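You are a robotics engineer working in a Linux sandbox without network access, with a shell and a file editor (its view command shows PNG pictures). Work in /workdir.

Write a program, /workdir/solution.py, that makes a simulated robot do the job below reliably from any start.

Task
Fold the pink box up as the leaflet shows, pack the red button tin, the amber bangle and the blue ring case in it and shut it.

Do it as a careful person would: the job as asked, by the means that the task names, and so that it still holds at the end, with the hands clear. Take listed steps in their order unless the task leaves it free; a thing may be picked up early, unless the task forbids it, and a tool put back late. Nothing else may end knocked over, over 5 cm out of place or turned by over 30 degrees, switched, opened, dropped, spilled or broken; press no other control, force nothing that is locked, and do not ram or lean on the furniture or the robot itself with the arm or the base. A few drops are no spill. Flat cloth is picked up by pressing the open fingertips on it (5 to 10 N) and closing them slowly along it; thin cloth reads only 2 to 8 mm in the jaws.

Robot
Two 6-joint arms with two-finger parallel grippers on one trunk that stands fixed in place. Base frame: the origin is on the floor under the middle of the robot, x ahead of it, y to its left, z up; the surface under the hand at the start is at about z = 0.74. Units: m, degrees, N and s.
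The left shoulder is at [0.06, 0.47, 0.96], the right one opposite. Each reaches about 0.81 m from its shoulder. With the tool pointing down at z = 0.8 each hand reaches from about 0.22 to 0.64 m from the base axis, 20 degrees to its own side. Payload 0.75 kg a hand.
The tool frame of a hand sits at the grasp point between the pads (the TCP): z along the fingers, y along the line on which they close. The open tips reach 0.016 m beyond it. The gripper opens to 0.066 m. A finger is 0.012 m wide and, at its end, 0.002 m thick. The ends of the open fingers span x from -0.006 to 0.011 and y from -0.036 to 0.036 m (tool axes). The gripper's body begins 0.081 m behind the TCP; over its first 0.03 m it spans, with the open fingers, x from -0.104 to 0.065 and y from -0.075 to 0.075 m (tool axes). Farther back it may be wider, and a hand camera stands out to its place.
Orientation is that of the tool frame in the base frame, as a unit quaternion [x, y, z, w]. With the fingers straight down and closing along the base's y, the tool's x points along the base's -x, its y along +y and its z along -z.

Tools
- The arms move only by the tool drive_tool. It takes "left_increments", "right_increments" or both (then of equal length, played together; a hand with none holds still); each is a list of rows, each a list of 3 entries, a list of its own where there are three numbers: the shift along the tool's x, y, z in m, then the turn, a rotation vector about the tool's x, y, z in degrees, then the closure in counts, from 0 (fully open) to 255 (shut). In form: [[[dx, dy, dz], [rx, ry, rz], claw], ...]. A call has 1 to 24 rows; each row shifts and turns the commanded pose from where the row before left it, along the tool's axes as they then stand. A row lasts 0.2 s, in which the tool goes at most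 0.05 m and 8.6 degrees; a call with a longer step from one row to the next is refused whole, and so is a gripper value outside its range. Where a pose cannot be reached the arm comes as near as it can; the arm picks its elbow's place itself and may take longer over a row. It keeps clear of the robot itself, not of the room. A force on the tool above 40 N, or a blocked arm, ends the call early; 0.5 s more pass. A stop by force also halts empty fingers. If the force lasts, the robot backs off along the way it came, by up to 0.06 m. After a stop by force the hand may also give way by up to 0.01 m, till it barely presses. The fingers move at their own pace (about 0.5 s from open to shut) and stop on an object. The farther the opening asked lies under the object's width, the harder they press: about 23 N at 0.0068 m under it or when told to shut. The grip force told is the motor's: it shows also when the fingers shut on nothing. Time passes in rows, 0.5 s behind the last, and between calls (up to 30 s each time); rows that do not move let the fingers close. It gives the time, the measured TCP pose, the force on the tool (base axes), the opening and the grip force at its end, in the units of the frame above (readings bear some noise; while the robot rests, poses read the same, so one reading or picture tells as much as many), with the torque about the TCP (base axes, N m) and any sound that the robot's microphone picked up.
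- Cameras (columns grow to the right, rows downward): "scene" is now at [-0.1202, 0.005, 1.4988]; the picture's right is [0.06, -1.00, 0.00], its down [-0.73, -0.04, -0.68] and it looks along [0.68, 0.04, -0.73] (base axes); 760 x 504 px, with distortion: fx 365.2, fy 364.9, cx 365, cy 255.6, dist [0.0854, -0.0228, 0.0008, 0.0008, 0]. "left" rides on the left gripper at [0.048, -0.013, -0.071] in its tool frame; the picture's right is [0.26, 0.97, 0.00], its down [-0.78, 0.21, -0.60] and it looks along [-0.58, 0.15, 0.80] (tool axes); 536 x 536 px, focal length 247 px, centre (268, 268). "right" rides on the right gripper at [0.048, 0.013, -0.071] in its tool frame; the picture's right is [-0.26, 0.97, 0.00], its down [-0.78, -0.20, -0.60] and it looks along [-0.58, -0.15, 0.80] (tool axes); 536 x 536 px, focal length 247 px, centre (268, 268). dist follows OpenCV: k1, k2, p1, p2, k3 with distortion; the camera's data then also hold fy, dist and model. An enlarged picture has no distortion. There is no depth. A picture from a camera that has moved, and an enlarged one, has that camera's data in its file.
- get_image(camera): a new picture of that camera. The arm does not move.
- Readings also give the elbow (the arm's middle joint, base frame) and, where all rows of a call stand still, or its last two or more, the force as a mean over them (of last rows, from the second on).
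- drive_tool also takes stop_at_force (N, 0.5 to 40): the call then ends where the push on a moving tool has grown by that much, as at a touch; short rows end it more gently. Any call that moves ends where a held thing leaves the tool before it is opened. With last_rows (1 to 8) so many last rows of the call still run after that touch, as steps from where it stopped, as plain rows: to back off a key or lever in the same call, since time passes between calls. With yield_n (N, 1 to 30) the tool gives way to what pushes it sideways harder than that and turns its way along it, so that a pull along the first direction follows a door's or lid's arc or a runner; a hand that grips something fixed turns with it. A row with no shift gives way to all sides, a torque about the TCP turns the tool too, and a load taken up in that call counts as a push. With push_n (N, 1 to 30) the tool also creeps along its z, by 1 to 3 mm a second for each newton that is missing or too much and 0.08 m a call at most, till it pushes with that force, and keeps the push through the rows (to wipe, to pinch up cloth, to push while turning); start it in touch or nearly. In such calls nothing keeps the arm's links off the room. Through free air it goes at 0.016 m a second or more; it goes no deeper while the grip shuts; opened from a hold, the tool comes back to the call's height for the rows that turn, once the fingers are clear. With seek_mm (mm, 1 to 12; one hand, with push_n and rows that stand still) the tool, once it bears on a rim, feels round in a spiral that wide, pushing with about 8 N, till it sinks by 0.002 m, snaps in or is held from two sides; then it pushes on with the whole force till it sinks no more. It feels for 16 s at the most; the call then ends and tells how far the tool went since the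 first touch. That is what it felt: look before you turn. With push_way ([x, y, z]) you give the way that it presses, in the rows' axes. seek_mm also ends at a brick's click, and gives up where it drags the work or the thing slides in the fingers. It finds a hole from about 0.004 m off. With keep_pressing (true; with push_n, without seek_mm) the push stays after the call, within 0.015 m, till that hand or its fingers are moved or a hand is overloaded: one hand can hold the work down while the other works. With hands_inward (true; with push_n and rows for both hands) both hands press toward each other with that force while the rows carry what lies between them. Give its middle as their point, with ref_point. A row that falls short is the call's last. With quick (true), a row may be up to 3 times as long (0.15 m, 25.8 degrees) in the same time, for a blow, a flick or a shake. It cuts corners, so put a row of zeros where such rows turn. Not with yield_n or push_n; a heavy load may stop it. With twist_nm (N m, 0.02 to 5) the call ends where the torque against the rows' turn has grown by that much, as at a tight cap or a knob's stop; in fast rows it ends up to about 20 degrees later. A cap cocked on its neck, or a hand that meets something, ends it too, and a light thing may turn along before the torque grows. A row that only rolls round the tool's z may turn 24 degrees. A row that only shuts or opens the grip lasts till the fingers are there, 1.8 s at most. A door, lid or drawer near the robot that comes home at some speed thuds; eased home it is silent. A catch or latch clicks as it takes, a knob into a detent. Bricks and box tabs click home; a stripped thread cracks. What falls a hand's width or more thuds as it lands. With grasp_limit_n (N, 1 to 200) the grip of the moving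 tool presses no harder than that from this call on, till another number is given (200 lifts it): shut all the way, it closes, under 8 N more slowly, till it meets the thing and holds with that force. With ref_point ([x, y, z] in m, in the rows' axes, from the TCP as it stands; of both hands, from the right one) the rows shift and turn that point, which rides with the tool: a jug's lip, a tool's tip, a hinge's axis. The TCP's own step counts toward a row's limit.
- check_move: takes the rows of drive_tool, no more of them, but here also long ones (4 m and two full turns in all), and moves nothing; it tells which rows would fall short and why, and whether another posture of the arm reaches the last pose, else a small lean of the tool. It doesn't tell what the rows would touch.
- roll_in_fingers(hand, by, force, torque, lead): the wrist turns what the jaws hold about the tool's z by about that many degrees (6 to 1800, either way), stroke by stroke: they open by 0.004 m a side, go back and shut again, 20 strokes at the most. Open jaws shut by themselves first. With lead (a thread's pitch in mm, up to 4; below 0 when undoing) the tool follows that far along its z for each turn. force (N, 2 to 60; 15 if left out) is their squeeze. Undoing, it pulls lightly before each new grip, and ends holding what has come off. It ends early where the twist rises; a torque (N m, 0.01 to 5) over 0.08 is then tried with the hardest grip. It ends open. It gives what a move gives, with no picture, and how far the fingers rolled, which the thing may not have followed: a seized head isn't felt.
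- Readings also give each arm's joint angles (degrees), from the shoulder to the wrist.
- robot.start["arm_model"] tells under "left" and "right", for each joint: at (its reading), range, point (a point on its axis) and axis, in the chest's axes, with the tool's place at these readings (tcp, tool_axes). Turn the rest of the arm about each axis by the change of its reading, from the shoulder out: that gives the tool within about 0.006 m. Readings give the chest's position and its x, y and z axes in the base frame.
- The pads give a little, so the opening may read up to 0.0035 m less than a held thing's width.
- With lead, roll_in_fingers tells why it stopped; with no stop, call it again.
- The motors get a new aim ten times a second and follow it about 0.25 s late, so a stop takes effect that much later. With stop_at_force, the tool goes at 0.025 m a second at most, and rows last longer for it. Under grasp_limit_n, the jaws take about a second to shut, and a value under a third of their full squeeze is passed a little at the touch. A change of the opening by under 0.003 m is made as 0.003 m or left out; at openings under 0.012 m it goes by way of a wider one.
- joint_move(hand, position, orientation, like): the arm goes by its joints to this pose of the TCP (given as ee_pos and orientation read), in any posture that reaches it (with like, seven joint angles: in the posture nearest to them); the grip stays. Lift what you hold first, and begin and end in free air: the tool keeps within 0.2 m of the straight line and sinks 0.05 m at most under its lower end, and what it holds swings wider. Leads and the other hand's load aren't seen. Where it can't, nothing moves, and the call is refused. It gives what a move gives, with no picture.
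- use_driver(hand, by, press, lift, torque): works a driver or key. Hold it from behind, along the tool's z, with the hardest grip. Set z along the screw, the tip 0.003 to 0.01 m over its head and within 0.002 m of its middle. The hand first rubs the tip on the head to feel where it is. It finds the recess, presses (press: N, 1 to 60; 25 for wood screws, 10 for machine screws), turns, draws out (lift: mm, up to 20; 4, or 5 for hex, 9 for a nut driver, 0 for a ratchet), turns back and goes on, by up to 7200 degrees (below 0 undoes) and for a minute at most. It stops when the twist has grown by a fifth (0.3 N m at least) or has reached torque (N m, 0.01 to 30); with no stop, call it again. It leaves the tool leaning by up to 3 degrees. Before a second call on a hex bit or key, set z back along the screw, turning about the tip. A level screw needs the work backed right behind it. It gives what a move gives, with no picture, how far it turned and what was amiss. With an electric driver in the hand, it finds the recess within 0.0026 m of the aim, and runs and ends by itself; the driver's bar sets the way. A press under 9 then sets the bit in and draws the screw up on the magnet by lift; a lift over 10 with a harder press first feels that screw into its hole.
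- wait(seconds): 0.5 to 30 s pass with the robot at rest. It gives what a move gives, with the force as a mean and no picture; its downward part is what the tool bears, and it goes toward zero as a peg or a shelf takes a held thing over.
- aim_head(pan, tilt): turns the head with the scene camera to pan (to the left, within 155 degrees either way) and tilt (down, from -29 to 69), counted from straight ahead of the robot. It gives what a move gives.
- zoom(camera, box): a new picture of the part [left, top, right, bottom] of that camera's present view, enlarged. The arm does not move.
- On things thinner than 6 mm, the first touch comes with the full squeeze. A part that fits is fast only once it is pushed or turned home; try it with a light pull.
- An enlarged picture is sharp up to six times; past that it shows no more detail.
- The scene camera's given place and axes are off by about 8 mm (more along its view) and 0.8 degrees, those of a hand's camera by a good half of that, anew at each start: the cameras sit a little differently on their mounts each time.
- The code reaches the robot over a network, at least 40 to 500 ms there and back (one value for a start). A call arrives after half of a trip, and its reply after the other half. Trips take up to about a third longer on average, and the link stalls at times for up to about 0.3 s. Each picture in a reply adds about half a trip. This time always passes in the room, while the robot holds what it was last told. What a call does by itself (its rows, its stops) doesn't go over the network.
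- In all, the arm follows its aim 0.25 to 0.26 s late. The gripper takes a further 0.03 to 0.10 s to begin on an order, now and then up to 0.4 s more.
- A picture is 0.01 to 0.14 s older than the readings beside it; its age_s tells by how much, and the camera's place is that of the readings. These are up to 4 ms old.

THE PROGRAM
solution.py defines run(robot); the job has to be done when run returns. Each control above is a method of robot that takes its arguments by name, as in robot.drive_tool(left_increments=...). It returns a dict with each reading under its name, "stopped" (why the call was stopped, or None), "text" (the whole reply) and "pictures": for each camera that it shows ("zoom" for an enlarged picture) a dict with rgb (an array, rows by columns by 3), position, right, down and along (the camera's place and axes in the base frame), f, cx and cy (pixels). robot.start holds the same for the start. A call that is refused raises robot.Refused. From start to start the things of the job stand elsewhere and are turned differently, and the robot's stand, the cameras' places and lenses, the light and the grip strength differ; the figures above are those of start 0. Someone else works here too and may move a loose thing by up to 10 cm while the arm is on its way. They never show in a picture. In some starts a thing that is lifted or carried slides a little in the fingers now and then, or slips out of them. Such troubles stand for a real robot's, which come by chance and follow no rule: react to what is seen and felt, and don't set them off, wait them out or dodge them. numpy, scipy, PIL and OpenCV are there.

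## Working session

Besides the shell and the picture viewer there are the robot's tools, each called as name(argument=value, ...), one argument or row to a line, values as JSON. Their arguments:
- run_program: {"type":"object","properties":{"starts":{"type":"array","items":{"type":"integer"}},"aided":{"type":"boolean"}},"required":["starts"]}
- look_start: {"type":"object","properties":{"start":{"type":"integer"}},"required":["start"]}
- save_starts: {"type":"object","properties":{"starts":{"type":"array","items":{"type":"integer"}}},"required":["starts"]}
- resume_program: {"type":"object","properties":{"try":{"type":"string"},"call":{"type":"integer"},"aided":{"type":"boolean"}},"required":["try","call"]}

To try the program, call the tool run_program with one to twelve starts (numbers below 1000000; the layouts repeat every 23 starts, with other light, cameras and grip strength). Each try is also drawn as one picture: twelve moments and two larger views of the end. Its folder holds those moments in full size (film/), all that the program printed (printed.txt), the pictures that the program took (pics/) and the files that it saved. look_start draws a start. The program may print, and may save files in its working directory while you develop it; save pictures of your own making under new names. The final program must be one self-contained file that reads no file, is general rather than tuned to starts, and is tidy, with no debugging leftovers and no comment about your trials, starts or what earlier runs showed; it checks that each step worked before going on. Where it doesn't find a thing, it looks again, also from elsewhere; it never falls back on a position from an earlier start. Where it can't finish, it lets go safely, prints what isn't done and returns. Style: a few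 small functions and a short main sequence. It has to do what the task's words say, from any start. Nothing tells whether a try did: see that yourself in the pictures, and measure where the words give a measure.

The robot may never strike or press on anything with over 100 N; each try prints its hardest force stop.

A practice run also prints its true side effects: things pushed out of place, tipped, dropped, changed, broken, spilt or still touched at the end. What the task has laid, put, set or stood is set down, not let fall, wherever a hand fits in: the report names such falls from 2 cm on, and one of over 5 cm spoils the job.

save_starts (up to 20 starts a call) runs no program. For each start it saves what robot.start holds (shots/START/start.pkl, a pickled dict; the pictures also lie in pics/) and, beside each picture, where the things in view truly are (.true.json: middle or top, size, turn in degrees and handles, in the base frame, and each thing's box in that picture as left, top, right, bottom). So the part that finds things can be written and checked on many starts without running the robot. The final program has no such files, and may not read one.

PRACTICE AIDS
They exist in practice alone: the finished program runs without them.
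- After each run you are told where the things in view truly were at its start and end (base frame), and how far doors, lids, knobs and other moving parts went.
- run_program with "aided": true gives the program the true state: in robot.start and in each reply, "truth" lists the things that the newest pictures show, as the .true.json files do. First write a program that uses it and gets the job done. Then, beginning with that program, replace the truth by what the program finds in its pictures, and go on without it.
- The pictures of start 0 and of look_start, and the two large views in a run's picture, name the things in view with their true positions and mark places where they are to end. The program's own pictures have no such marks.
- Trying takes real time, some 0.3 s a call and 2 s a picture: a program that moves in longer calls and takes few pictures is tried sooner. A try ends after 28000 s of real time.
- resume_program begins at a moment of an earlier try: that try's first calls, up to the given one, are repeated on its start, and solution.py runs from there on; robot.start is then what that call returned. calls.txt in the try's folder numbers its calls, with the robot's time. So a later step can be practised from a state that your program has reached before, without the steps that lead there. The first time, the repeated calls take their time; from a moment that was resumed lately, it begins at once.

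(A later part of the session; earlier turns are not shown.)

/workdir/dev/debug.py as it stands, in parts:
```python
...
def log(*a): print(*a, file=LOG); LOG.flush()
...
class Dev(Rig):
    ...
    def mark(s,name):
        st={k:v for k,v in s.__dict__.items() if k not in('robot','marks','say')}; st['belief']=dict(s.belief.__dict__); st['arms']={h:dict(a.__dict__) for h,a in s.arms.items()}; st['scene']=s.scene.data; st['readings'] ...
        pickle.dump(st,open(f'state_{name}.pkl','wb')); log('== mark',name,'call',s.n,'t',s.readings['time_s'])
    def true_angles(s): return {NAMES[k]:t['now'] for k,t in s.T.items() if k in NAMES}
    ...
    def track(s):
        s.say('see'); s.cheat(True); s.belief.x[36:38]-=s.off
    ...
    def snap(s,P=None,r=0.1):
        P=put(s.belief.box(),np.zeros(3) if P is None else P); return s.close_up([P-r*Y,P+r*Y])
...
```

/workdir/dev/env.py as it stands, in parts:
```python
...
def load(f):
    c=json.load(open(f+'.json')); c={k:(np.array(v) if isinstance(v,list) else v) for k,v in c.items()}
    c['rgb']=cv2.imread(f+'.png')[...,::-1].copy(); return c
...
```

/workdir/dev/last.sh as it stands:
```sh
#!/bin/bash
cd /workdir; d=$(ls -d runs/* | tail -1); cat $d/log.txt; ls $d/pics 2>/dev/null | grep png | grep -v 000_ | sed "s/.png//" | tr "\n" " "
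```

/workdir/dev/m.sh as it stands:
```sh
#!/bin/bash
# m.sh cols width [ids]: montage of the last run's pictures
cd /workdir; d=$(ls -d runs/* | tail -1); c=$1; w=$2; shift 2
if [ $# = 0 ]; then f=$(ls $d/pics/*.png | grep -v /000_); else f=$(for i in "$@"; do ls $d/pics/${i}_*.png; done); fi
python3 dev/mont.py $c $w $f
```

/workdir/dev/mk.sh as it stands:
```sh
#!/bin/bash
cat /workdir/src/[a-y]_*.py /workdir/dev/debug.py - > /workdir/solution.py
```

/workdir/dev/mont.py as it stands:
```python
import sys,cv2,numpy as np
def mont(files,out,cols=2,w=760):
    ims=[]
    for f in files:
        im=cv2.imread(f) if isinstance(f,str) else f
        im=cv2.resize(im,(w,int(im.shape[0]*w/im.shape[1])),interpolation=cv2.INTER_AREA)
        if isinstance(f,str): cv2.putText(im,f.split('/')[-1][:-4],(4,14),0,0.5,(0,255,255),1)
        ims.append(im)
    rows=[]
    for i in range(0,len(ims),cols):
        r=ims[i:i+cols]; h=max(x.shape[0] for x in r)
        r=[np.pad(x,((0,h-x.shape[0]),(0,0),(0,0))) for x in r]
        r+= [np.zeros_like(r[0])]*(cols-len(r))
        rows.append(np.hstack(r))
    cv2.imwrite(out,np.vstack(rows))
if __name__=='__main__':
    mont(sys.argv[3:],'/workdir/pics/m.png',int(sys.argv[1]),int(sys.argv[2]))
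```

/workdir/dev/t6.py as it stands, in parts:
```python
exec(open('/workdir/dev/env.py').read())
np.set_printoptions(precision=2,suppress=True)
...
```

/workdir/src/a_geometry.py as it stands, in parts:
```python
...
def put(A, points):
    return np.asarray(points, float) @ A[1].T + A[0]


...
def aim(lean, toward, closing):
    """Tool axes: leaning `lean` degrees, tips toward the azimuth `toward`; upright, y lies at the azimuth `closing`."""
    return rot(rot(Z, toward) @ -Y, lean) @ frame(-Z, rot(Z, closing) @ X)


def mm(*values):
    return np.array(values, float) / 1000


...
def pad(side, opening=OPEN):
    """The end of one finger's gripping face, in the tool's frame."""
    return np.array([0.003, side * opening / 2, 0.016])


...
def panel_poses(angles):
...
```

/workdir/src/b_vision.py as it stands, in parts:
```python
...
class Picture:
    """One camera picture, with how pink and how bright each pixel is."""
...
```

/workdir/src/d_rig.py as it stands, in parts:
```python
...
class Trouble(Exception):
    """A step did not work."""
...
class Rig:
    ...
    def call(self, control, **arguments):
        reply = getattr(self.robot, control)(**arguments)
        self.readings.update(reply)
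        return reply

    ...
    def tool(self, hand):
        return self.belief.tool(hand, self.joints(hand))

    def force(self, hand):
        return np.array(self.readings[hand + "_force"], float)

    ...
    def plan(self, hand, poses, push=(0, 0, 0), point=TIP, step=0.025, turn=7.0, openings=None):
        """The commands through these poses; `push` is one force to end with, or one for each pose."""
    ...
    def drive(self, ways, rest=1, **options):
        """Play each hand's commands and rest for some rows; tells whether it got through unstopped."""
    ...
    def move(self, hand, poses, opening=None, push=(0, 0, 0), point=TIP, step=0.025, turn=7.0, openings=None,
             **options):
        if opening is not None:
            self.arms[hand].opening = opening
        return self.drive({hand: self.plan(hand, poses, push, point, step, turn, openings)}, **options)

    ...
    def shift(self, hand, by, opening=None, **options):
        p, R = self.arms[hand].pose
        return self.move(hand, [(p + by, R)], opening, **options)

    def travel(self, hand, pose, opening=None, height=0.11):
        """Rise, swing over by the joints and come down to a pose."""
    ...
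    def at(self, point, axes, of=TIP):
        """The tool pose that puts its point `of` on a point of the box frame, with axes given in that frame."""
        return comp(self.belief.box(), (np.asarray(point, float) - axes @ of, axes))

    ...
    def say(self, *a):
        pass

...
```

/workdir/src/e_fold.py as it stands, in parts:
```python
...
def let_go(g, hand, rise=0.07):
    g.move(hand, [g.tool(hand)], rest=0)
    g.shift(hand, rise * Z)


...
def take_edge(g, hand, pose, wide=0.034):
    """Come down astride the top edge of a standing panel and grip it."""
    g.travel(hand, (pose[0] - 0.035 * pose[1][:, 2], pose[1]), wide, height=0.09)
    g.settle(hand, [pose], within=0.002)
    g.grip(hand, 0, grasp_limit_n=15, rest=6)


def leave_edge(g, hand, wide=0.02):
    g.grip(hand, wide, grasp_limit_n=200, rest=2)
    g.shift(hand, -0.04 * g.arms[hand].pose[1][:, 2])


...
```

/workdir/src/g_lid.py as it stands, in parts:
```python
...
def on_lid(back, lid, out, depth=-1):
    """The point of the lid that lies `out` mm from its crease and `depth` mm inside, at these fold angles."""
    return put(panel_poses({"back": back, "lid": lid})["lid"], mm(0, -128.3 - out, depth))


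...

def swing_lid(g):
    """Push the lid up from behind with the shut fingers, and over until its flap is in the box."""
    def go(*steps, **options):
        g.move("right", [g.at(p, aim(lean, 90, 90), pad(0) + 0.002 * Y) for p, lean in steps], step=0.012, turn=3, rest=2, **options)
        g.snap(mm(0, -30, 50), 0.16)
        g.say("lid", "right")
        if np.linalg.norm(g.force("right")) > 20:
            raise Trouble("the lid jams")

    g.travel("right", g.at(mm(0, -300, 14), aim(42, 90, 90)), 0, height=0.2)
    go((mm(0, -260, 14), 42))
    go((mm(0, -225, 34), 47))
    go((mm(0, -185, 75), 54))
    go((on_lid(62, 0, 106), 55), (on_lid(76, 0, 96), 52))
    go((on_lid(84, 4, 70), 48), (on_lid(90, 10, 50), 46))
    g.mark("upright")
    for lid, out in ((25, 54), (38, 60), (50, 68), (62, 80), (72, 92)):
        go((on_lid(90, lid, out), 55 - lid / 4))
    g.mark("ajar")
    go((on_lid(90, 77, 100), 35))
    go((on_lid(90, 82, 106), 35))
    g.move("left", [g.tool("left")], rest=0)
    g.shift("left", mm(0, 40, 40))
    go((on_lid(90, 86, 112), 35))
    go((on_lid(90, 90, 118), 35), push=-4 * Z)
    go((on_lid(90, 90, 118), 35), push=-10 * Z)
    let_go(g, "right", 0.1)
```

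View /workdir/pics/m.png

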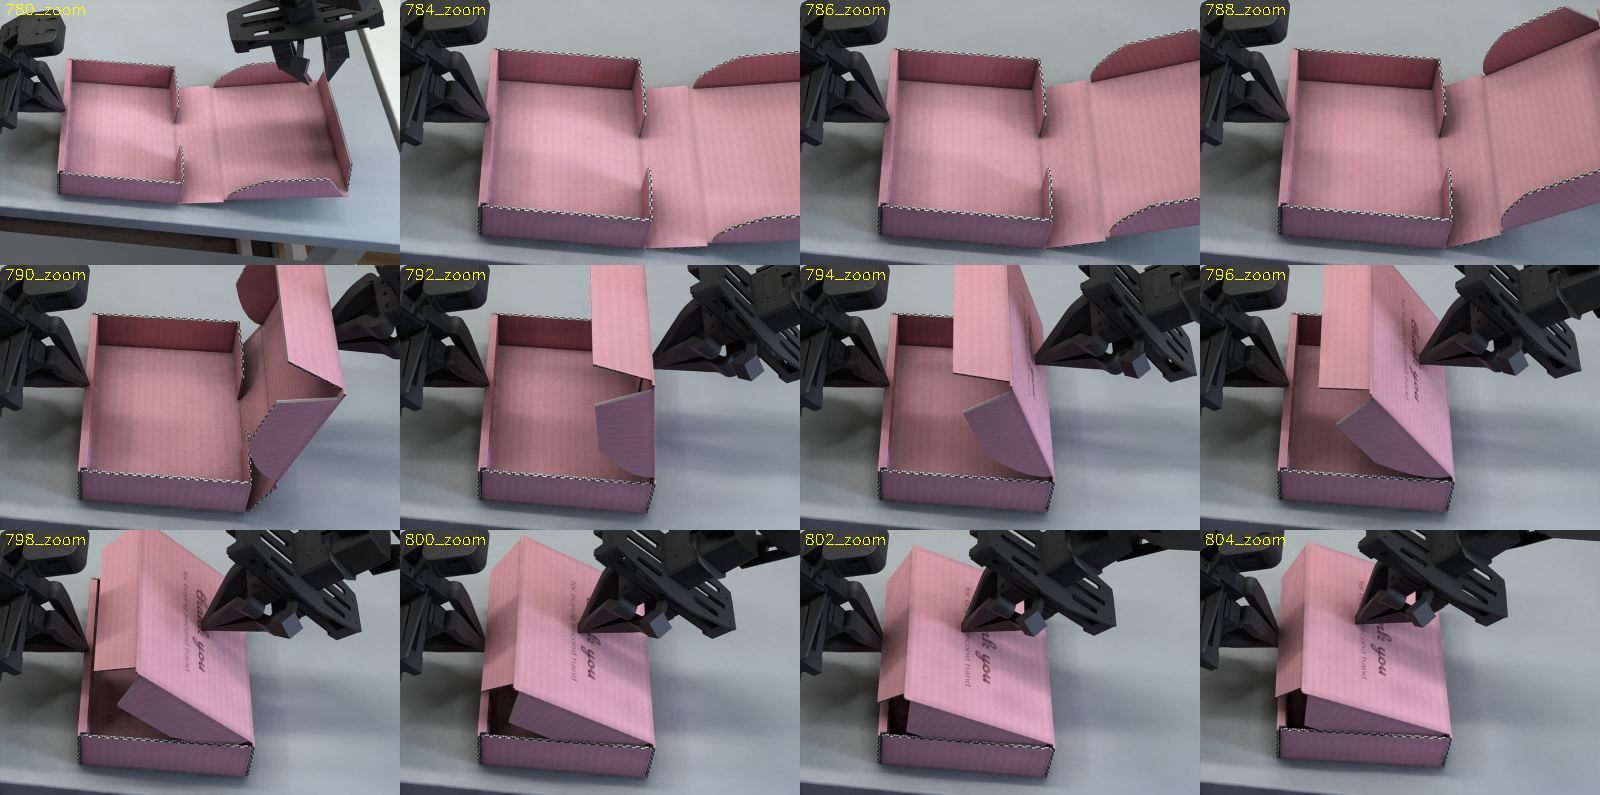

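```bash
cd /workdir && cp runs/059_start5/state_upright.pkl dev/state.pkl && python3 - <<'E'
s=open('src/g_lid.py').read()
a=s.index('def swing_lid')
s=s[:a]+'''def on_flap(lid, flap, out=26):
    """The point on the outside of the flap that lies `out` mm from its crease."""
    return put(panel_poses({"back": 90, "lid": lid, "flap": flap})["flap"], mm(0, -270.5 - out, -1))


def pusher(g, point, lean):
    return g.at(point, aim(lean, 90, 90), pad(0) + 0.002 * Y)


def push_lid(g, *steps, **options):
    g.move("right", [pusher(g, *step) for step in steps], step=0.012, turn=3, rest=2, **options)
    g.snap(mm(0, -30, 50), 0.16)
    g.say("lid", "right")
    if np.linalg.norm(g.force("right")) > 20:
        raise Trouble("the lid jams")


def stand_lid(g):
    """Get the shut fingers under the lid and push it up until the back wall stands."""
    g.travel("right", g.at(mm(0, -300, 14), aim(42, 90, 90)), 0, height=0.2)
    push_lid(g, (mm(0, -260, 14), 42), (mm(0, -225, 34), 47), (mm(0, -185, 75), 54), (on_lid(62, 0, 106), 55),
             (on_lid(76, 0, 96), 52), (on_lid(84, 4, 70), 48), (on_lid(90, 10, 50), 46))


def lower_lid(g):
    """Push the lid over; the left fingertip tucks the flap in behind the front wall."""
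    def tucker(lid, flap):
        return g.at(on_flap(lid, flap), aim(46, -90, 0))

    push_lid(g, *((on_lid(90, lid, out), 55 - lid / 4) for lid, out in ((25, 54), (38, 62), (50, 72), (60, 84))))
    g.move("left", [g.tool("left")], rest=0)
    g.move("left", [g.at(mm(0, 92, 70), aim(46, -90, 0)), tucker(60, 50)])
    g.snap(mm(0, 30, 50), 0.12); g.say("ready", "left")
    g.move("left", [tucker(60, flap) for flap in (70, 90, 112)], step=0.008, rest=2)
    g.snap(mm(0, 30, 50), 0.12); g.say("tucked", "left")
    for lids in ((64, 68, 71), (74, 77)):
        g.drive({"left": g.plan("left", [tucker(lid, 112) for lid in lids]),
                 "right": g.plan("right", [pusher(g, on_lid(90, lid, 84), 40) for lid in lids])}, rest=2)
        g.snap(mm(0, 30, 50), 0.12); g.say("both", "left"); g.say("both", "right")
    g.mark("ajar")
    g.shift("left", mm(0, 50, 25))
    push_lid(g, (on_lid(90, 83, 84), 36))
    push_lid(g, (on_lid(90, 90, 84), 32))
    push_lid(g, (on_lid(90, 90, 84), 32), push=-6 * Z)
    let_go(g, "right", 0.1)
'''
open('src/g_lid.py','w').write(s)
E
dev/mk.sh <<'E'
def main(g):
    lower_lid(g)
    g.snap(mm(0,0,30),0.14); g.say('end')
    g.call('wait',seconds=20); g.snap(mm(0,0,30),0.14); g.say('end')
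E
```

```text
(no output)
```

resume_program(
  try="059_start5",
  call=715,
  aided=true,
)

```text
start 5: the program ran to its end; ended at 1680 s after 23 calls; force stops 0; side effects: flat box lid is still touched; picture: runs/060_start5/film.png
truly, at the start (base frame, m): pink box middle [0.416, -0.016, 0.741], turned 178.0 degrees; red button tin middle [0.443, 0.259, 0.749], turned -97.0 degrees; pink box inside top [0.416, -0.017, 0.742], turned 178.0 degrees; amber bangle middle [0.56, 0.279, 0.749], turned -93.0 degrees; blue ring case middle [0.59, 0.191, 0.752], turned 130.0 degrees; pink box right side middle [0.303, -0.012, 0.741], turned to -0.0 degrees (shut 90.0, open 0.0); pink box right back ear middle [0.3, -0.114, 0.741], turned to 0.0 degrees (shut 90.0, open 0.0); pink box inner wall middle [0.421, 0.144, 0.741], turned to -0.0 degrees (shut 90.0, open 0.0); small folded orange t-shirt middle [0.44, 0.485, 0.771], turned -89.0 degrees; pink box wall top middle [0.42, 0.115, 0.741], turned to -0.0 degrees (shut 90.0, open 0.0); pink box right front ear middle [0.307, 0.09, 0.741], turned to -0.0 degrees (shut 90.0, open 0.0); pink box back wall middle [0.412, -0.118, 0.741], turned to -0.0 degrees (shut 90.0, open 0.0); pink box right lid wing middle [0.307, -0.215, 0.741], turned to 0.0 degrees (shut 90.0, open 0.0); small folded blue t-shirt middle [0.443, 0.489, 0.75], turned -91.0 degrees; pink box front wall middle [0.419, 0.086, 0.741], turned to -0.0 degrees (shut 90.0, open 0.0); pink box lid middle [0.409, -0.215, 0.741], turned to 0.0 degrees (shut 90.0, open 0.0)
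truly, at the end (base frame, m): pink box middle [0.358, -0.04, 0.741], turned -180.0 degrees; red button tin middle [0.443, 0.259, 0.749], turned -97.0 degrees; amber bangle middle [0.56, 0.279, 0.749], turned -93.0 degrees; blue ring case middle [0.59, 0.191, 0.752], turned 130.0 degrees; pink box lid flap middle [0.358, -0.024, 0.89], turned to 89.9 degrees (shut 90.0, open 0.0); pink box wall top middle [0.358, 0.033, 0.794], turned to 81.5 degrees (shut 90.0, open 0.0); pink box lid middle [0.358, -0.086, 0.848], turned to 53.5 degrees (shut 90.0, open 0.0); pink box front wall middle [0.358, 0.035, 0.768], turned to 89.5 degrees (shut 90.0, open 0.0); pink box inner wall middle [0.358, 0.029, 0.769], turned to 97.6 degrees (shut 90.0, open 0.0); pink box right front ear middle [0.301, 0.032, 0.767], turned to 89.6 degrees (shut 90.0, open 0.0); pink box right lid wing middle [0.275, -0.068, 0.838], turned to 88.0 degrees (shut 90.0, open 0.0); pink box left side middle [0.445, -0.04, 0.768], turned to 89.7 degrees (shut 90.0, open 0.0); pink box right side middle [0.272, -0.041, 0.768], turned to 90.0 degrees (shut 90.0, open 0.0); pink box back wall middle [0.359, -0.123, 0.767], turned to 74.8 degrees (shut 90.0, open 0.0); pink box left back ear middle [0.416, -0.113, 0.768], turned to 88.8 degrees (shut 90.0, open 0.0); pink box right back ear middle [0.301, -0.114, 0.767], turned to 89.4 degrees (shut 90.0, open 0.0)
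truly, parts that move: pink box right side turns from 90 (shut) to 0 (open) degrees: -0 at the start, -0 to 90 on the way, 90 at the end; pink box right back ear turns from 90 (shut) to 0 (open) degrees: 0 at the start, 0 to 90.1 on the way, 89.4 at the end; pink box inner wall turns from 90 (shut) to 0 (open) degrees: -0 at the start, -0 to 97.7 on the way, 97.6 at the end; pink box wall top turns from 90 (shut) to 0 (open) degrees: -0 at the start, -0 to 81.5 on the way, 81.5 at the end; pink box right front ear turns from 90 (shut) to 0 (open) degrees: -0 at the start, -0 to 89.6 on the way, 89.6 at the end; pink box back wall turns from 90 (shut) to 0 (open) degrees: -0 at the start, -0 to 90.5 on the way, 74.8 at the end; pink box right lid wing turns from 90 (shut) to 0 (open) degrees: 0 at the start, 0 to 88.1 on the way, 88 at the end; pink box front wall turns from 90 (shut) to 0 (open) degrees: -0 at the start, -0 to 90.4 on the way, 89.5 at the end
```

```bash
cd /workdir && dev/last.sh; dev/m.sh 4 400
```

```text
717 lid     r [ 5.6 -6.1 99.6] F[-2. -3.  1.] op0/26 nBE=90 lid=57 fW=88 box[-3  0  2]0 1
720 ready   l [  4.9  69.6 125.1] F[ 1. -0. -2.] op0/26 lid=55 box[-3  6  1]0 
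722 tucked  l [  8.3  52.  106.2] F[-1.  4.  1.] op0/25 flap=123 box[-3  6  1]0 
724 both    l [ 6.  58.  79.3] F[-0.  1. -0.] op0/26 back=90 lid=66 flap=126 box[-3  6  1]0 
724 both    r [ 5.4  2.5 87. ] F[-2. -2.  3.] op0/25  box[-3  6  1]0 
726 both    l [ 6.2 60.2 64.9] F[1. 0. 0.] op0/26 back=88 lid=74 flap=125 box[-3  6  1]0 
726 both    r [ 5.1  5.1 79. ] F[-1. -2.  3.] op0/26  box[-3  6  1]0 
== mark ajar call 726 t 1646.4
729 lid     r [ 4.4  7.7 69.6] F[-1. -1.  3.] op0/26 back=89 lid=80 flap=96 box[-3  7  1]0 
731 lid     r [ 3.6  8.7 59.5] F[-3. -2.  2.] op0/26 lid=87 flap=93 box[-3  7  1]0 
733 lid     r [-0.1  4.9 51.9] F[0. 0. 1.] op0/26 lid=93 flap=89 box[-3  6  1]0 
736 end     back=76 lid=54 fW=87 fBE=89 box[-3 10  1]0 
738 end     back=75 box[-3 10  1]0 
== mark end call 738 t 1679.7
793_zoom 795_zoom 798_zoom 800_zoom 802_zoom 804_zoom 807_zoom 809_zoom 811_zoom 814_zoom 816_zoom 
```

View /workdir/pics/m.png

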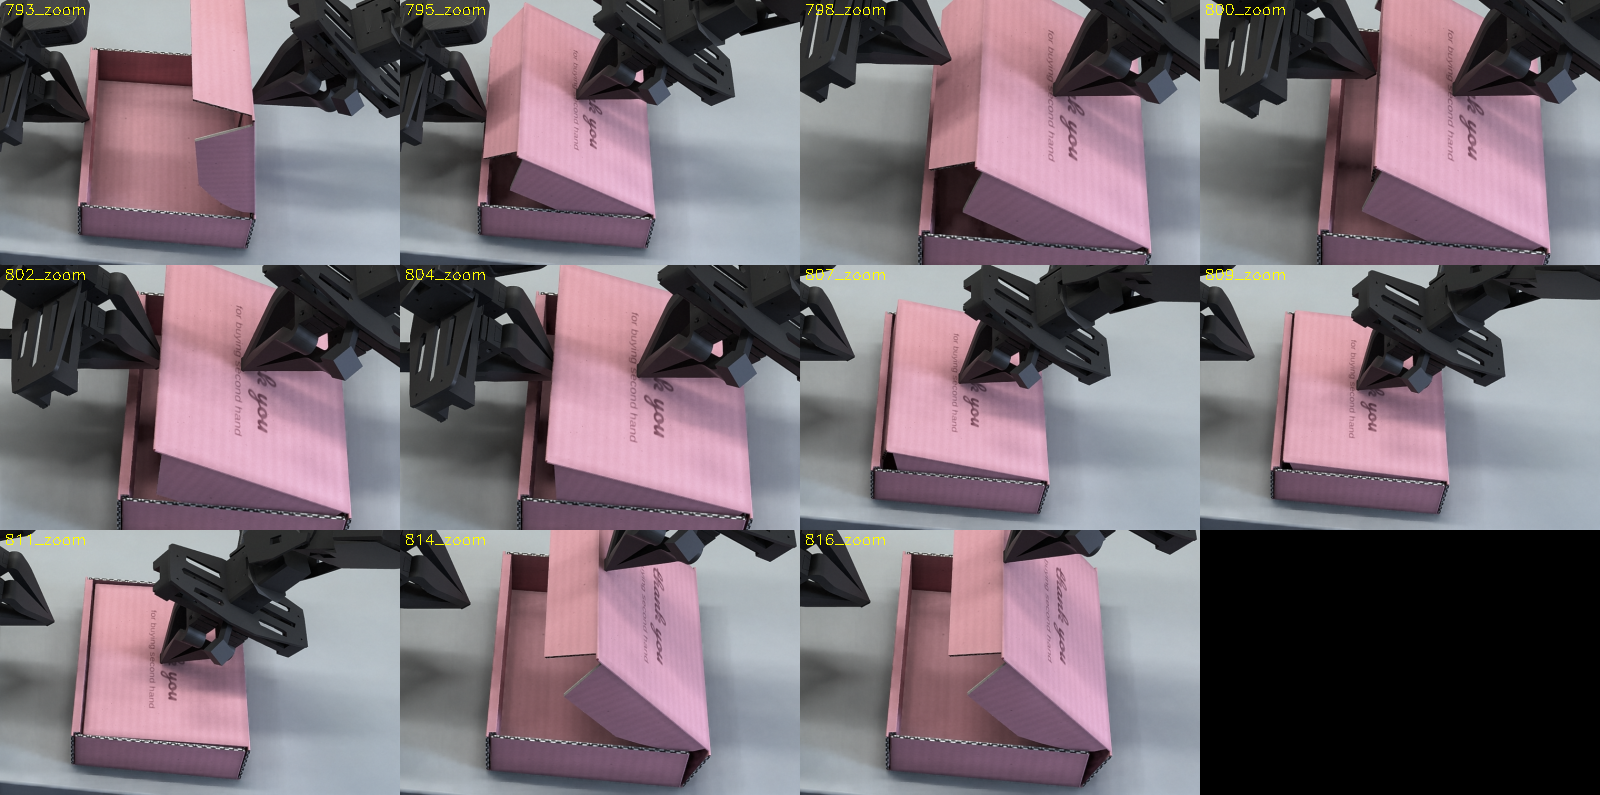

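```bash
cd /workdir && cp runs/058_start5/state_wings.pkl dev/state.pkl && python3 - <<'E'
s=open('src/g_lid.py').read()
s=s.replace('''((25, 54), (38, 62), (50, 72), (60, 84))))
    g.move("left", [g.tool("left")], rest=0)
    g.move("left", [g.at(mm(0, 92, 70), aim(46, -90, 0)), tucker(60, 50)])
    g.snap(mm(0, 30, 50), 0.12); g.say("ready", "left")
    g.move("left", [tucker(60, flap) for flap in (70, 90, 112)], step=0.008, rest=2)''','''((25, 54), (38, 62), (50, 72), (57, 84))))
    g.move("left", [g.tool("left")], rest=0)
    g.move("left", [g.at(mm(0, 100, 80), aim(46, -90, 0)), g.at(on_flap(55, 40) + 0.01 * Y, aim(46, -90, 0))])
    push_lid(g, (on_lid(90, 60, 84), 40))
    g.track()
    g.snap(mm(0, 30, 50), 0.12); g.say("ready", "left")
    g.move("left", [tucker(60, flap) for flap in (50, 70, 90, 104)], step=0.008, rest=2)''').replace("tucker(lid, 112)","tucker(lid, 104)")
s=s.replace('''    push_lid(g, (on_lid(90, 90, 84), 32), push=-6 * Z)
    let_go(g, "right", 0.1)''','''    push_lid(g, (on_lid(90, 92, 84), 32), push=-3 * Z)
    g.mark("shut")
    g.call("wait", seconds=8)
    let_go(g, "right", 0.16)''')
open('src/g_lid.py','w').write(s)
E
dev/mk.sh <<'E'
def main(g):
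    def pose(angle):
        flap = 90 - angle
        return g.at(put(panel_poses({"back": angle, "flap": flap})["flap"], mm(0, -270.5 - 30-angle/30, 0)), aim(0, 0, 90))
    take_edge(g, "right", pose(0))
    g.move("right", [pose(a) for a in np.linspace(0, 62, 9)], step=0.015, rest=2)
    g.say("raised", "right")
    g.call("wait", seconds=6)
    g.move("right", [pose(a) for a in np.linspace(62, 30, 4)], step=0.015, rest=0)
    leave_edge(g, "right")
    g.snap(mm(0,-100,30),0.22); g.say('left')
    stand_lid(g)
    g.mark('upright')
    lower_lid(g)
    g.snap(mm(0,0,30),0.14); g.say('end')
    g.call('wait',seconds=30); g.snap(mm(0,0,30),0.14); g.say('end')
E
```

```text
(no output)
```

resume_program(
  try="058_start5",
  call=695,
  aided=true,
)

```text
start 5: the program ran to its end; ended at 1649 s after 31 calls; force stops 0; side effects: flat box lid is still touched; picture: runs/061_start5/film.png
truly, at the start (base frame, m): pink box middle [0.416, -0.016, 0.741], turned 178.0 degrees; red button tin middle [0.443, 0.259, 0.749], turned -97.0 degrees; pink box inside top [0.416, -0.017, 0.742], turned 178.0 degrees; amber bangle middle [0.56, 0.279, 0.749], turned -93.0 degrees; blue ring case middle [0.59, 0.191, 0.752], turned 130.0 degrees; pink box right side middle [0.303, -0.012, 0.741], turned to -0.0 degrees (shut 90.0, open 0.0); pink box right back ear middle [0.3, -0.114, 0.741], turned to 0.0 degrees (shut 90.0, open 0.0); pink box inner wall middle [0.421, 0.144, 0.741], turned to -0.0 degrees (shut 90.0, open 0.0); small folded orange t-shirt middle [0.44, 0.485, 0.771], turned -89.0 degrees; pink box wall top middle [0.42, 0.115, 0.741], turned to -0.0 degrees (shut 90.0, open 0.0); pink box right front ear middle [0.307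, 0.09, 0.741], turned to -0.0 degrees (shut 90.0, open 0.0); pink box back wall middle [0.412, -0.118, 0.741], turned to -0.0 degrees (shut 90.0, open 0.0); pink box right lid wing middle [0.307, -0.215, 0.741], turned to 0.0 degrees (shut 90.0, open 0.0); small folded blue t-shirt middle [0.443, 0.489, 0.75], turned -91.0 degrees; pink box front wall middle [0.419, 0.086, 0.741], turned to -0.0 degrees (shut 90.0, open 0.0); pink box lid middle [0.409, -0.215, 0.741], turned to 0.0 degrees (shut 90.0, open 0.0)
truly, at the end (base frame, m): pink box middle [0.366, -0.041, 0.741], turned 180.0 degrees; red button tin middle [0.443, 0.259, 0.749], turned -97.0 degrees; amber bangle middle [0.56, 0.279, 0.749], turned -93.0 degrees; blue ring case middle [0.59, 0.191, 0.752], turned 130.0 degrees; pink box lid middle [0.366, -0.049, 0.816], turned to 71.4 degrees (shut 90.0, open 0.0); pink box lid flap middle [0.366, 0.023, 0.816], turned to 96.6 degrees (shut 90.0, open 0.0); pink box wall top middle [0.366, 0.032, 0.794], turned to 82.8 degrees (shut 90.0, open 0.0); pink box left lid wing middle [0.449, -0.04, 0.798], turned to 87.9 degrees (shut 90.0, open 0.0); pink box front wall middle [0.366, 0.034, 0.768], turned to 89.5 degrees (shut 90.0, open 0.0); pink box inner wall middle [0.366, 0.028, 0.769], turned to 96.4 degrees (shut 90.0, open 0.0); pink box right lid wing middle [0.283, -0.039, 0.798], turned to 88.1 degrees (shut 90.0, open 0.0); pink box right front ear middle [0.309, 0.032, 0.767], turned to 89.6 degrees (shut 90.0, open 0.0); pink box back wall middle [0.365, -0.117, 0.768], turned to 90.5 degrees (shut 90.0, open 0.0); pink box left side middle [0.452, -0.042, 0.768], turned to 89.7 degrees (shut 90.0, open 0.0); pink box right side middle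 [0.279, -0.041, 0.768], turned to 90.0 degrees (shut 90.0, open 0.0); pink box right back ear middle [0.307, -0.114, 0.767], turned to 90.1 degrees (shut 90.0, open 0.0)
truly, parts that move: pink box right side turns from 90 (shut) to 0 (open) degrees: -0 at the start, -0 to 90 on the way, 90 at the end; pink box right back ear turns from 90 (shut) to 0 (open) degrees: 0 at the start, 0 to 156.8 on the way, 90.1 at the end; pink box inner wall turns from 90 (shut) to 0 (open) degrees: -0 at the start, -0 to 97.7 on the way, 96.4 at the end; pink box wall top turns from 90 (shut) to 0 (open) degrees: -0 at the start, -0 to 82.8 on the way, 82.8 at the end; pink box right front ear turns from 90 (shut) to 0 (open) degrees: -0 at the start, -0 to 89.9 on the way, 89.6 at the end; pink box back wall turns from 90 (shut) to 0 (open) degrees: -0 at the start, -0.1 to 90.5 on the way, 90.5 at the end; pink box right lid wing turns from 90 (shut) to 0 (open) degrees: 0 at the start, 0 to 88.1 on the way, 88.1 at the end; pink box front wall turns from 90 (shut) to 0 (open) degrees: -0 at the start, -0 to 90.4 on the way, 89.5 at the end
```

```bash
cd /workdir && dev/last.sh; dev/m.sh 4 400
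```

```text
699 raised  r [   2.8 -171.7  204.7] F[-4. -3. -1.] op2/18 lid=11 flap=27 box[-2  0  4]1 2
704 left    front=90 flap=59 box[-3 -1  1]1 
708 lid     r [  4.1 -70.7 103.7] F[-2. -2.  2.] op0/25 back=90 lid=8.7 flap=60 fBE=90 box[-3 -1  2]1 
== mark upright call 708 t 1625.0
710 lid     r [  6.   -7.3 102.6] F[-2. -3.  1.] op0/26 lid=55 fW=88 box[-2 -1  2]1 1
714 lid     r [  5.5  -4.7 100.5] F[-2. -2.  1.] op0/26 nBE=90 box[-3  4  1]0 
714 see      box[-3  4  1]0 
715 ready   l [  3.   70.6 143.5] F[-0. -0. -1.] op0/26  box[-4  2  1]0 
717 tucked  l [  7.2  56.  107.2] F[-1.  4.  1.] op0/26 lid=56 flap=99 box[-3 -1  1]-1 
719 both    l [ 5.8 61.5 80.8] F[0. 1. 2.] op0/25 lid=69 box[-2 -4  1]0 
719 both    r [ 4.9  1.5 84.9] F[-2. -2.  2.] op0/26  box[-2 -4  1]0 
721 both    l [ 8.3 65.2 65.1] F[0. 3. 3.] op0/26 lid=71 flap=97 box[-1 -4  1]0 
721 both    r [ 7.   4.7 81.9] F[-4. -7.  8.] op0/26  box[-1 -4  1]0 
== mark ajar call 721 t 1642.9
724 lid     r [ 9.5 10.7 81.7] F[-5. -7. 16.] op0/26  box[2 2 1]0 
726 lid     r [11.7 14.6 81.6] F[-7. -9. 22.] op0/26 inner=96 top=83 box[4 6 1]0 
Traceback (most recent call last):
  File "solution.py", line 1034, in run
    try: main(g)
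         ~~~~^^^
  File "solution.py", line 1060, in main
    lower_lid(g)
    ~~~~~~~~~^^^
  File "solution.py", line 984, in lower_lid
    push_lid(g, (on_lid(90, 90, 84), 32))
    ~~~~~~~~^^^^^^^^^^^^^^^^^^^^^^^^^^^^^
  File "solution.py", line 954, in push_lid
    raise Trouble("the lid jams")
<run_path>.Trouble: the lid jams

== mark end call 726 t 1648.8
771_zoom 780_zoom 785_zoom 787_zoom 791_zoom 792_zoom 794_zoom 796_zoom 798_zoom 801_zoom 803_zoom 
```

View /workdir/pics/m.png

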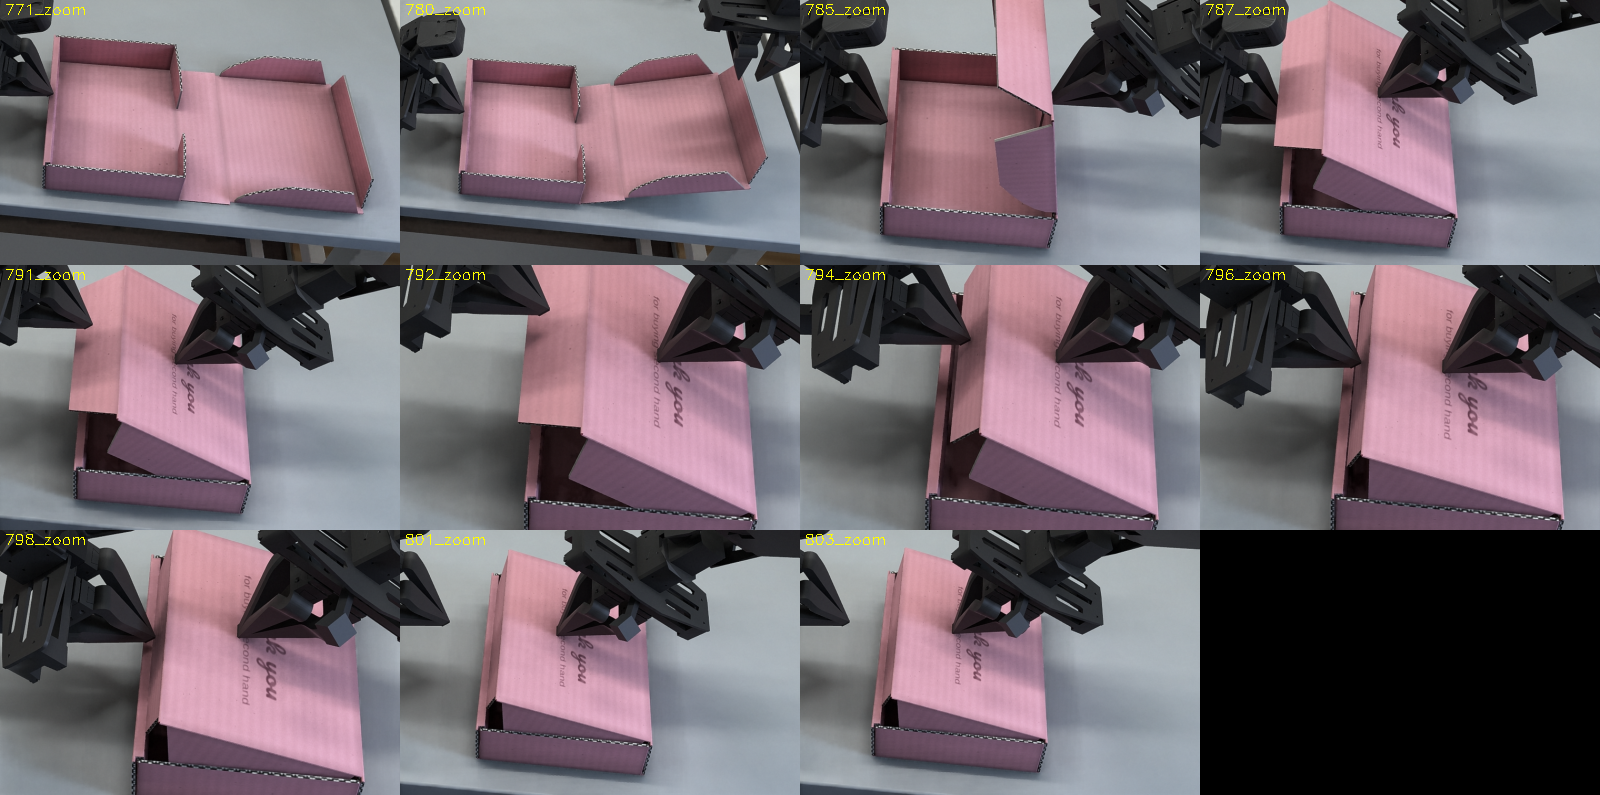

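```bash
cd /workdir && cp runs/061_start5/state_upright.pkl dev/state.pkl && python3 - <<'E'
s=open('src/g_lid.py').read()
s=s.replace('''    g.move("left", [tucker(60, flap) for flap in (50, 70, 90, 104)], step=0.008, rest=2)
    g.snap(mm(0, 30, 50), 0.12); g.say("tucked", "left")''','''    g.move("left", [tucker(60, flap) for flap in (50, 70, 90, 104)], step=0.008, rest=2)
    g.snap(mm(0, 30, 50), 0.12); g.say("tucked", "left"); g.track()
    g.move("left", [tucker(60, 110)], step=0.008, rest=2)
    g.snap(mm(0, 30, 50), 0.12); g.say("tucked", "left"); g.track()''').replace("tucker(lid, 104)","tucker(lid, 110)").replace("def on_flap(lid, flap, out=26)","def on_flap(lid, flap, out=30)")
open('src/g_lid.py','w').write(s)
E
dev/mk.sh <<'E'
def main(g):
    lower_lid(g)
    g.snap(mm(0,0,30),0.14); g.say('end')
    for i in range(3): g.call('wait',seconds=30); g.snap(mm(0,0,30),0.14); g.say('end'); log(g.true_angles())
E
```

```text
(no output)
```

resume_program(
  try="061_start5",
  call=708,
  aided=true,
)

```text
start 5: the program ran to its end; ended at 1760 s after 32 calls; force stops 0; side effects: none; picture: runs/062_start5/film.png
truly, at the start (base frame, m): pink box middle [0.416, -0.016, 0.741], turned 178.0 degrees; red button tin middle [0.443, 0.259, 0.749], turned -97.0 degrees; pink box inside top [0.416, -0.017, 0.742], turned 178.0 degrees; amber bangle middle [0.56, 0.279, 0.749], turned -93.0 degrees; blue ring case middle [0.59, 0.191, 0.752], turned 130.0 degrees; pink box right side middle [0.303, -0.012, 0.741], turned to -0.0 degrees (shut 90.0, open 0.0); pink box right back ear middle [0.3, -0.114, 0.741], turned to 0.0 degrees (shut 90.0, open 0.0); pink box inner wall middle [0.421, 0.144, 0.741], turned to -0.0 degrees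 (shut 90.0, open 0.0); small folded orange t-shirt middle [0.44, 0.485, 0.771], turned -89.0 degrees; pink box wall top middle [0.42, 0.115, 0.741], turned to -0.0 degrees (shut 90.0, open 0.0); pink box right front ear middle [0.307, 0.09, 0.741], turned to -0.0 degrees (shut 90.0, open 0.0); pink box back wall middle [0.412, -0.118, 0.741], turned to -0.0 degrees (shut 90.0, open 0.0); pink box right lid wing middle [0.307, -0.215, 0.741], turned to 0.0 degrees (shut 90.0, open 0.0); small folded blue t-shirt middle [0.443, 0.489, 0.75], turned -91.0 degrees; pink box front wall middle [0.419, 0.086, 0.741], turned to -0.0 degrees (shut 90.0, open 0.0); pink box lid middle [0.409, -0.215, 0.741], turned to 0.0 degrees (shut 90.0, open 0.0)
truly, at the end (base frame, m): pink box middle [0.359, -0.044, 0.741], turned 180.0 degrees; red button tin middle [0.443, 0.259, 0.749], turned -97.0 degrees; pink box inside top [0.359, -0.046, 0.743], turned 180.0 degrees; amber bangle middle [0.56, 0.279, 0.749], turned -93.0 degrees; blue ring case middle [0.59, 0.191, 0.752], turned 130.0 degrees; pink box wall top middle [0.36, 0.029, 0.794], turned to 81.5 degrees (shut 90.0, open 0.0); pink box front wall middle [0.36, 0.031, 0.768], turned to 89.5 degrees (shut 90.0, open 0.0); pink box inner wall middle [0.36, 0.025, 0.769], turned to 97.6 degrees (shut 90.0, open 0.0); pink box lid flap middle [0.36, 0.021, 0.766], turned to 85.2 degrees (shut 90.0, open 0.0); pink box right front ear middle [0.303, 0.029, 0.767], turned to 89.6 degrees (shut 90.0, open 0.0); pink box lid middle [0.359, -0.051, 0.791], turned to 94.7 degrees (shut 90.0, open 0.0); pink box left lid wing middle [0.442, -0.048, 0.77], turned to 88.1 degrees (shut 90.0, open 0.0); pink box right lid wing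 middle [0.277, -0.048, 0.77], turned to 88.1 degrees (shut 90.0, open 0.0); pink box left side middle [0.446, -0.045, 0.768], turned to 89.7 degrees (shut 90.0, open 0.0); pink box right side middle [0.273, -0.044, 0.768], turned to 90.0 degrees (shut 90.0, open 0.0); pink box back wall middle [0.359, -0.121, 0.768], turned to 87.8 degrees (shut 90.0, open 0.0)
truly, parts that move: pink box right side turns from 90 (shut) to 0 (open) degrees: -0 at the start, -0 to 90 on the way, 90 at the end; pink box right back ear turns from 90 (shut) to 0 (open) degrees: 0 at the start, 0 to 90.1 on the way, 89.5 at the end; pink box inner wall turns from 90 (shut) to 0 (open) degrees: -0 at the start, -0 to 97.7 on the way, 97.6 at the end; pink box wall top turns from 90 (shut) to 0 (open) degrees: -0 at the start, -0 to 81.5 on the way, 81.5 at the end; pink box right front ear turns from 90 (shut) to 0 (open) degrees: -0 at the start, -0 to 89.6 on the way, 89.6 at the end; pink box back wall turns from 90 (shut) to 0 (open) degrees: -0 at the start, -0 to 90.5 on the way, 87.8 at the end; pink box right lid wing turns from 90 (shut) to 0 (open) degrees: 0 at the start, 0 to 88.1 on the way, 88.1 at the end; pink box front wall turns from 90 (shut) to 0 (open) degrees: -0 at the start, -0 to 90.4 on the way, 89.5 at the end
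```

```bash
cd /workdir && dev/last.sh; dev/m.sh 4 400
```

```text
710 lid     r [  5.7  -7.8 102.6] F[-2. -4.  2.] op0/26 nBE=90 lid=55 fW=88 box[-2 -1  2]1 1
714 lid     r [  4.8  -4.6 100.2] F[-1. -3.  2.] op0/25  box[-3  5  1]0 
714 see      box[-3  5  1]0 
715 ready   l [  3.5  73.6 143.1] F[-0. -1. -2.] op0/26  box[-4  2  1]0 
717 tucked  l [  6.9  56.7 103.3] F[-2.  4.  0.] op0/26 lid=55 flap=104 box[-3  1  1]0 
717 see      box[-3  1  1]0 
719 tucked  l [  8.5  53.  103.1] F[-2.  4.  1.] op0/26 flap=111 box[-4  1  1]0 
719 see      box[-4  1  1]0 
721 both    l [ 6.6 59.6 75.2] F[0. 1. 1.] op0/26 lid=68 flap=114 box[-3 -1  1]0 
721 both    r [ 5.4  1.7 85.2] F[-2. -3.  2.] op0/26  box[-3 -1  1]0 
723 both    l [ 8.  61.3 61.5] F[-0.  2.  2.] op0/26 lid=74 flap=112 box[-3 -1  1]0 
723 both    r [ 5.3  4.2 77.2] F[-2. -2.  2.] op0/26  box[-3 -1  1]0 
== mark ajar call 723 t 1644.8
726 lid     r [ 4.5  7.5 69.7] F[-2. -2.  3.] op0/26 back=88 lid=82 flap=94 box[-3  2  1]0 
728 lid     r [ 4.7  8.6 59.3] F[-2. -2.  2.] op0/26 lid=89 flap=90 box[-3  2  1]0 
730 lid     r [ 2.7  6.7 52.6] F[1. 1. 2.] op0/25 lid=93 flap=86 box[-3  2  1]0 
== mark shut call 730 t 1652.8
734 end     lid=95 flap=85 box[-4  2  1]0 
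736 end      box[-4  2  1]0 
{'near': 90.0, 'near back ear': 89.5, 'inner': 97.6, 'top': 81.5, 'near front ear': 89.6, 'back': 87.8, 'near wing': 88.1, 'front': 89.5, 'far front ear': 89.6, 'lid': 94.7, 'flap': 85.2, 'far wing': 88.1, 'far back ear': 89.5, 'far': 89.7}
738 end      box[-4  2  1]0 
{'near': 90.0, 'near back ear': 89.5, 'inner': 97.6, 'top': 81.5, 'near front ear': 89.6, 'back': 87.8, 'near wing': 88.1, 'front': 89.5, 'far front ear': 89.6, 'lid': 94.7, 'flap': 85.2, 'far wing': 88.1, 'far back ear': 89.5, 'far': 89.7}
740 end      box[-4  2  1]0 
{'near': 90.0, 'near back ear': 89.5, 'inner': 97.6, 'top': 81.5, 'near front ear': 89.6, 'back': 87.8, 'near wing': 88.1, 'front': 89.5, 'far front ear': 89.6, 'lid': 94.7, 'flap': 85.2, 'far wing': 88.1, 'far back ear': 89.5, 'far': 89.7}
== mark end call 740 t 1759.8
786_zoom 788_zoom 792_zoom 793_zoom 795_zoom 797_zoom 799_zoom 801_zoom 804_zoom 806_zoom 808_zoom 812_zoom 815_zoom 817_zoom 819_zoom 
```

View /workdir/pics/m.png

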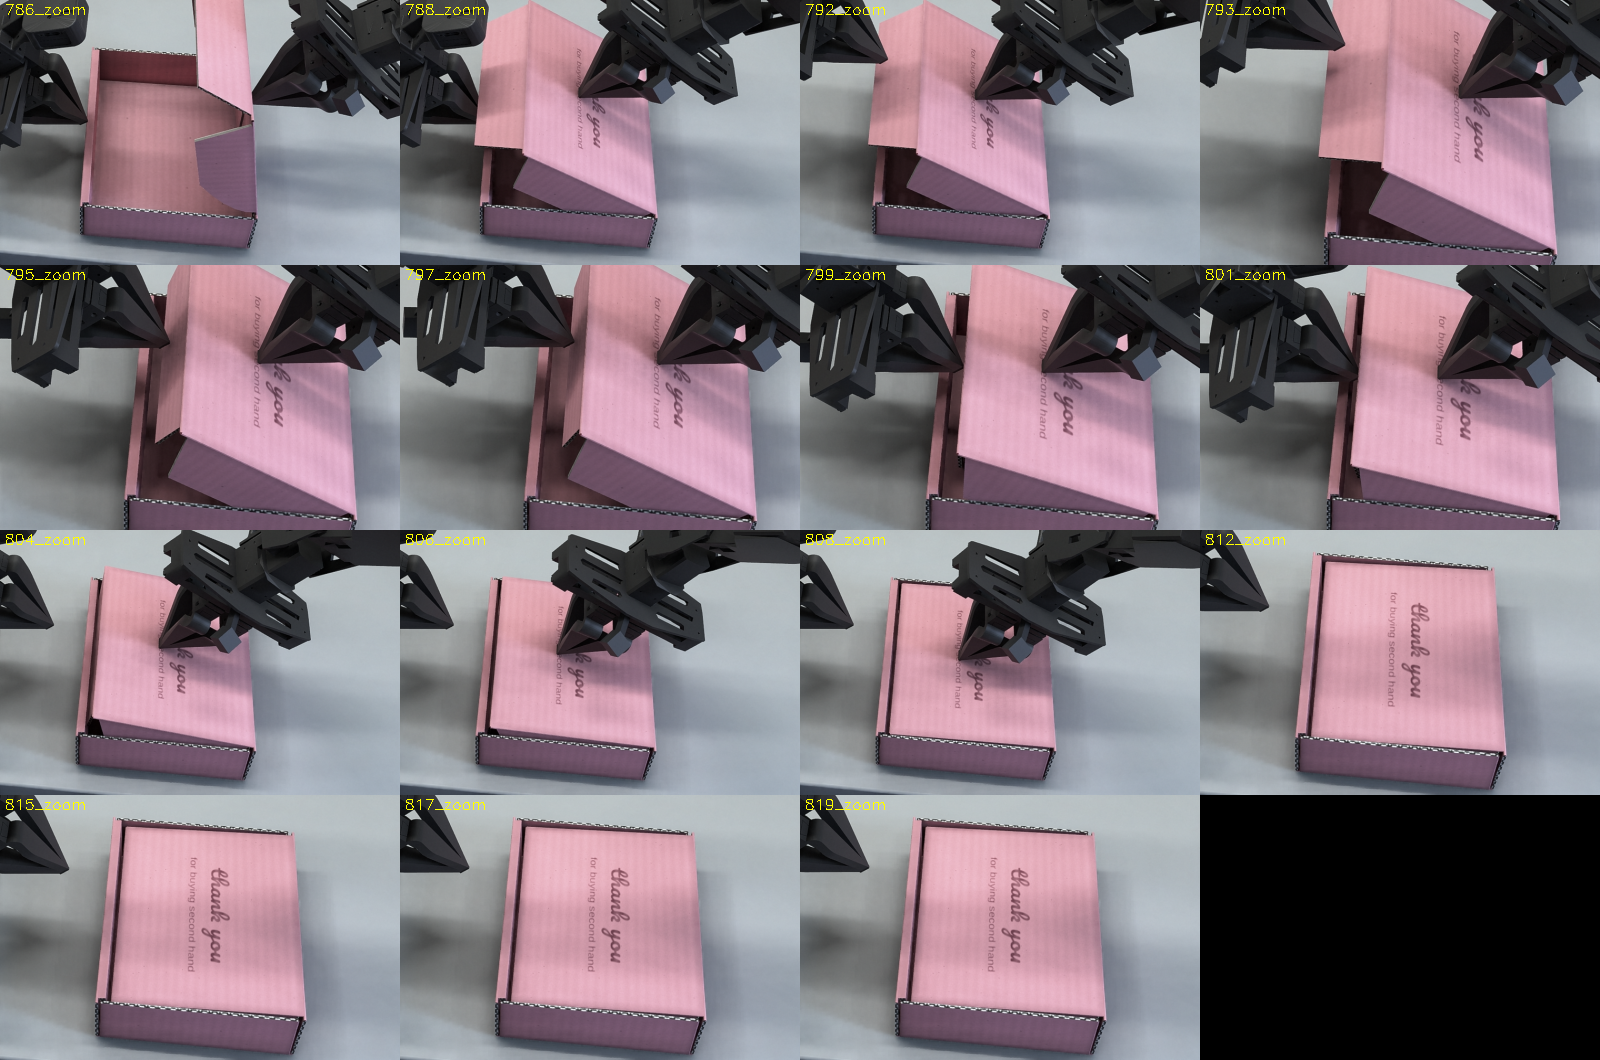

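```bash
cd /workdir && cat > dev/t8.py <<'E'
exec(open('/workdir/dev/env.py').read())
ims=[]
for f in ['runs/058_start5/pics/720_zoom','runs/061_start5/pics/780_zoom']:
    p=Picture(load(f)); ims.append(p.data['rgb'][...,::-1]); ims.append(cv2.cvtColor(np.clip(p.pink*400,0,255).astype(np.uint8),cv2.COLOR_GRAY2BGR)); print(p.light.shape,p.data['f'])
cv2.imwrite('pics/m.png',np.vstack([np.hstack(ims[:2]),np.hstack(ims[2:])]))
for s in range(12):
    T=json.load(open(glob.glob(f'shots/{s}/**/*scene.true.json',recursive=True)[0]))
    T=T if isinstance(T,list) else T['things']
    o=''
    for t in T:
        if 'pink box' in t['name']: continue
        c=t.get('centre',t.get('top')); o+=f" | {t['name'].replace('small folded ','').replace('t-shirt','T')} {c[0]:.2f},{c[1]:.2f}"
    print(s,o)
E
python3 dev/t8.py
```

```text
(505, 760) 1371.3
(505, 760) 1202.6
0  | red button tin 0.34,0.09 | amber bangle 0.49,0.15 | blue ring case 0.35,0.23
1  | red button tin 0.30,0.26 | amber bangle 0.47,0.14 | blue ring case 0.48,0.23 | orange T 0.34,0.43 | blue T 0.34,0.44
2  | red button tin 0.36,0.23 | amber bangle 0.57,0.21 | blue ring case 0.43,0.23 | orange T 0.39,0.43 | blue T 0.39,0.44
3  | red button tin 0.51,0.16 | amber bangle 0.28,0.20 | blue ring case 0.37,0.27
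4  | red button tin 0.42,0.15 | amber bangle 0.57,0.06 | blue ring case 0.32,0.21
5  | red button tin 0.44,0.26 | amber bangle 0.56,0.28 | blue ring case 0.59,0.19 | orange T 0.44,0.48 | blue T 0.44,0.49
6  | red button tin 0.52,0.30 | amber bangle 0.30,0.30 | blue ring case 0.40,0.32 | orange T 0.34,0.48 | blue T 0.34,0.49
7  | red button tin 0.48,0.18 | amber bangle 0.60,0.21 | blue ring case 0.32,0.16
8  | red button tin 0.47,0.17 | amber bangle 0.49,0.08 | blue ring case 0.33,0.04 | orange T 0.39,0.34 | blue T 0.39,0.34
9  | red button tin 0.59,0.02 | amber bangle 0.39,0.12 | blue ring case 0.59,0.19
10  | red button tin 0.31,0.13 | amber bangle 0.54,0.18 | blue ring case 0.41,0.18 | orange T 0.39,0.43 | blue T 0.39,0.44
11  | red button tin 0.27,0.16 | amber bangle 0.63,0.32 | blue ring case 0.35,0.34
```

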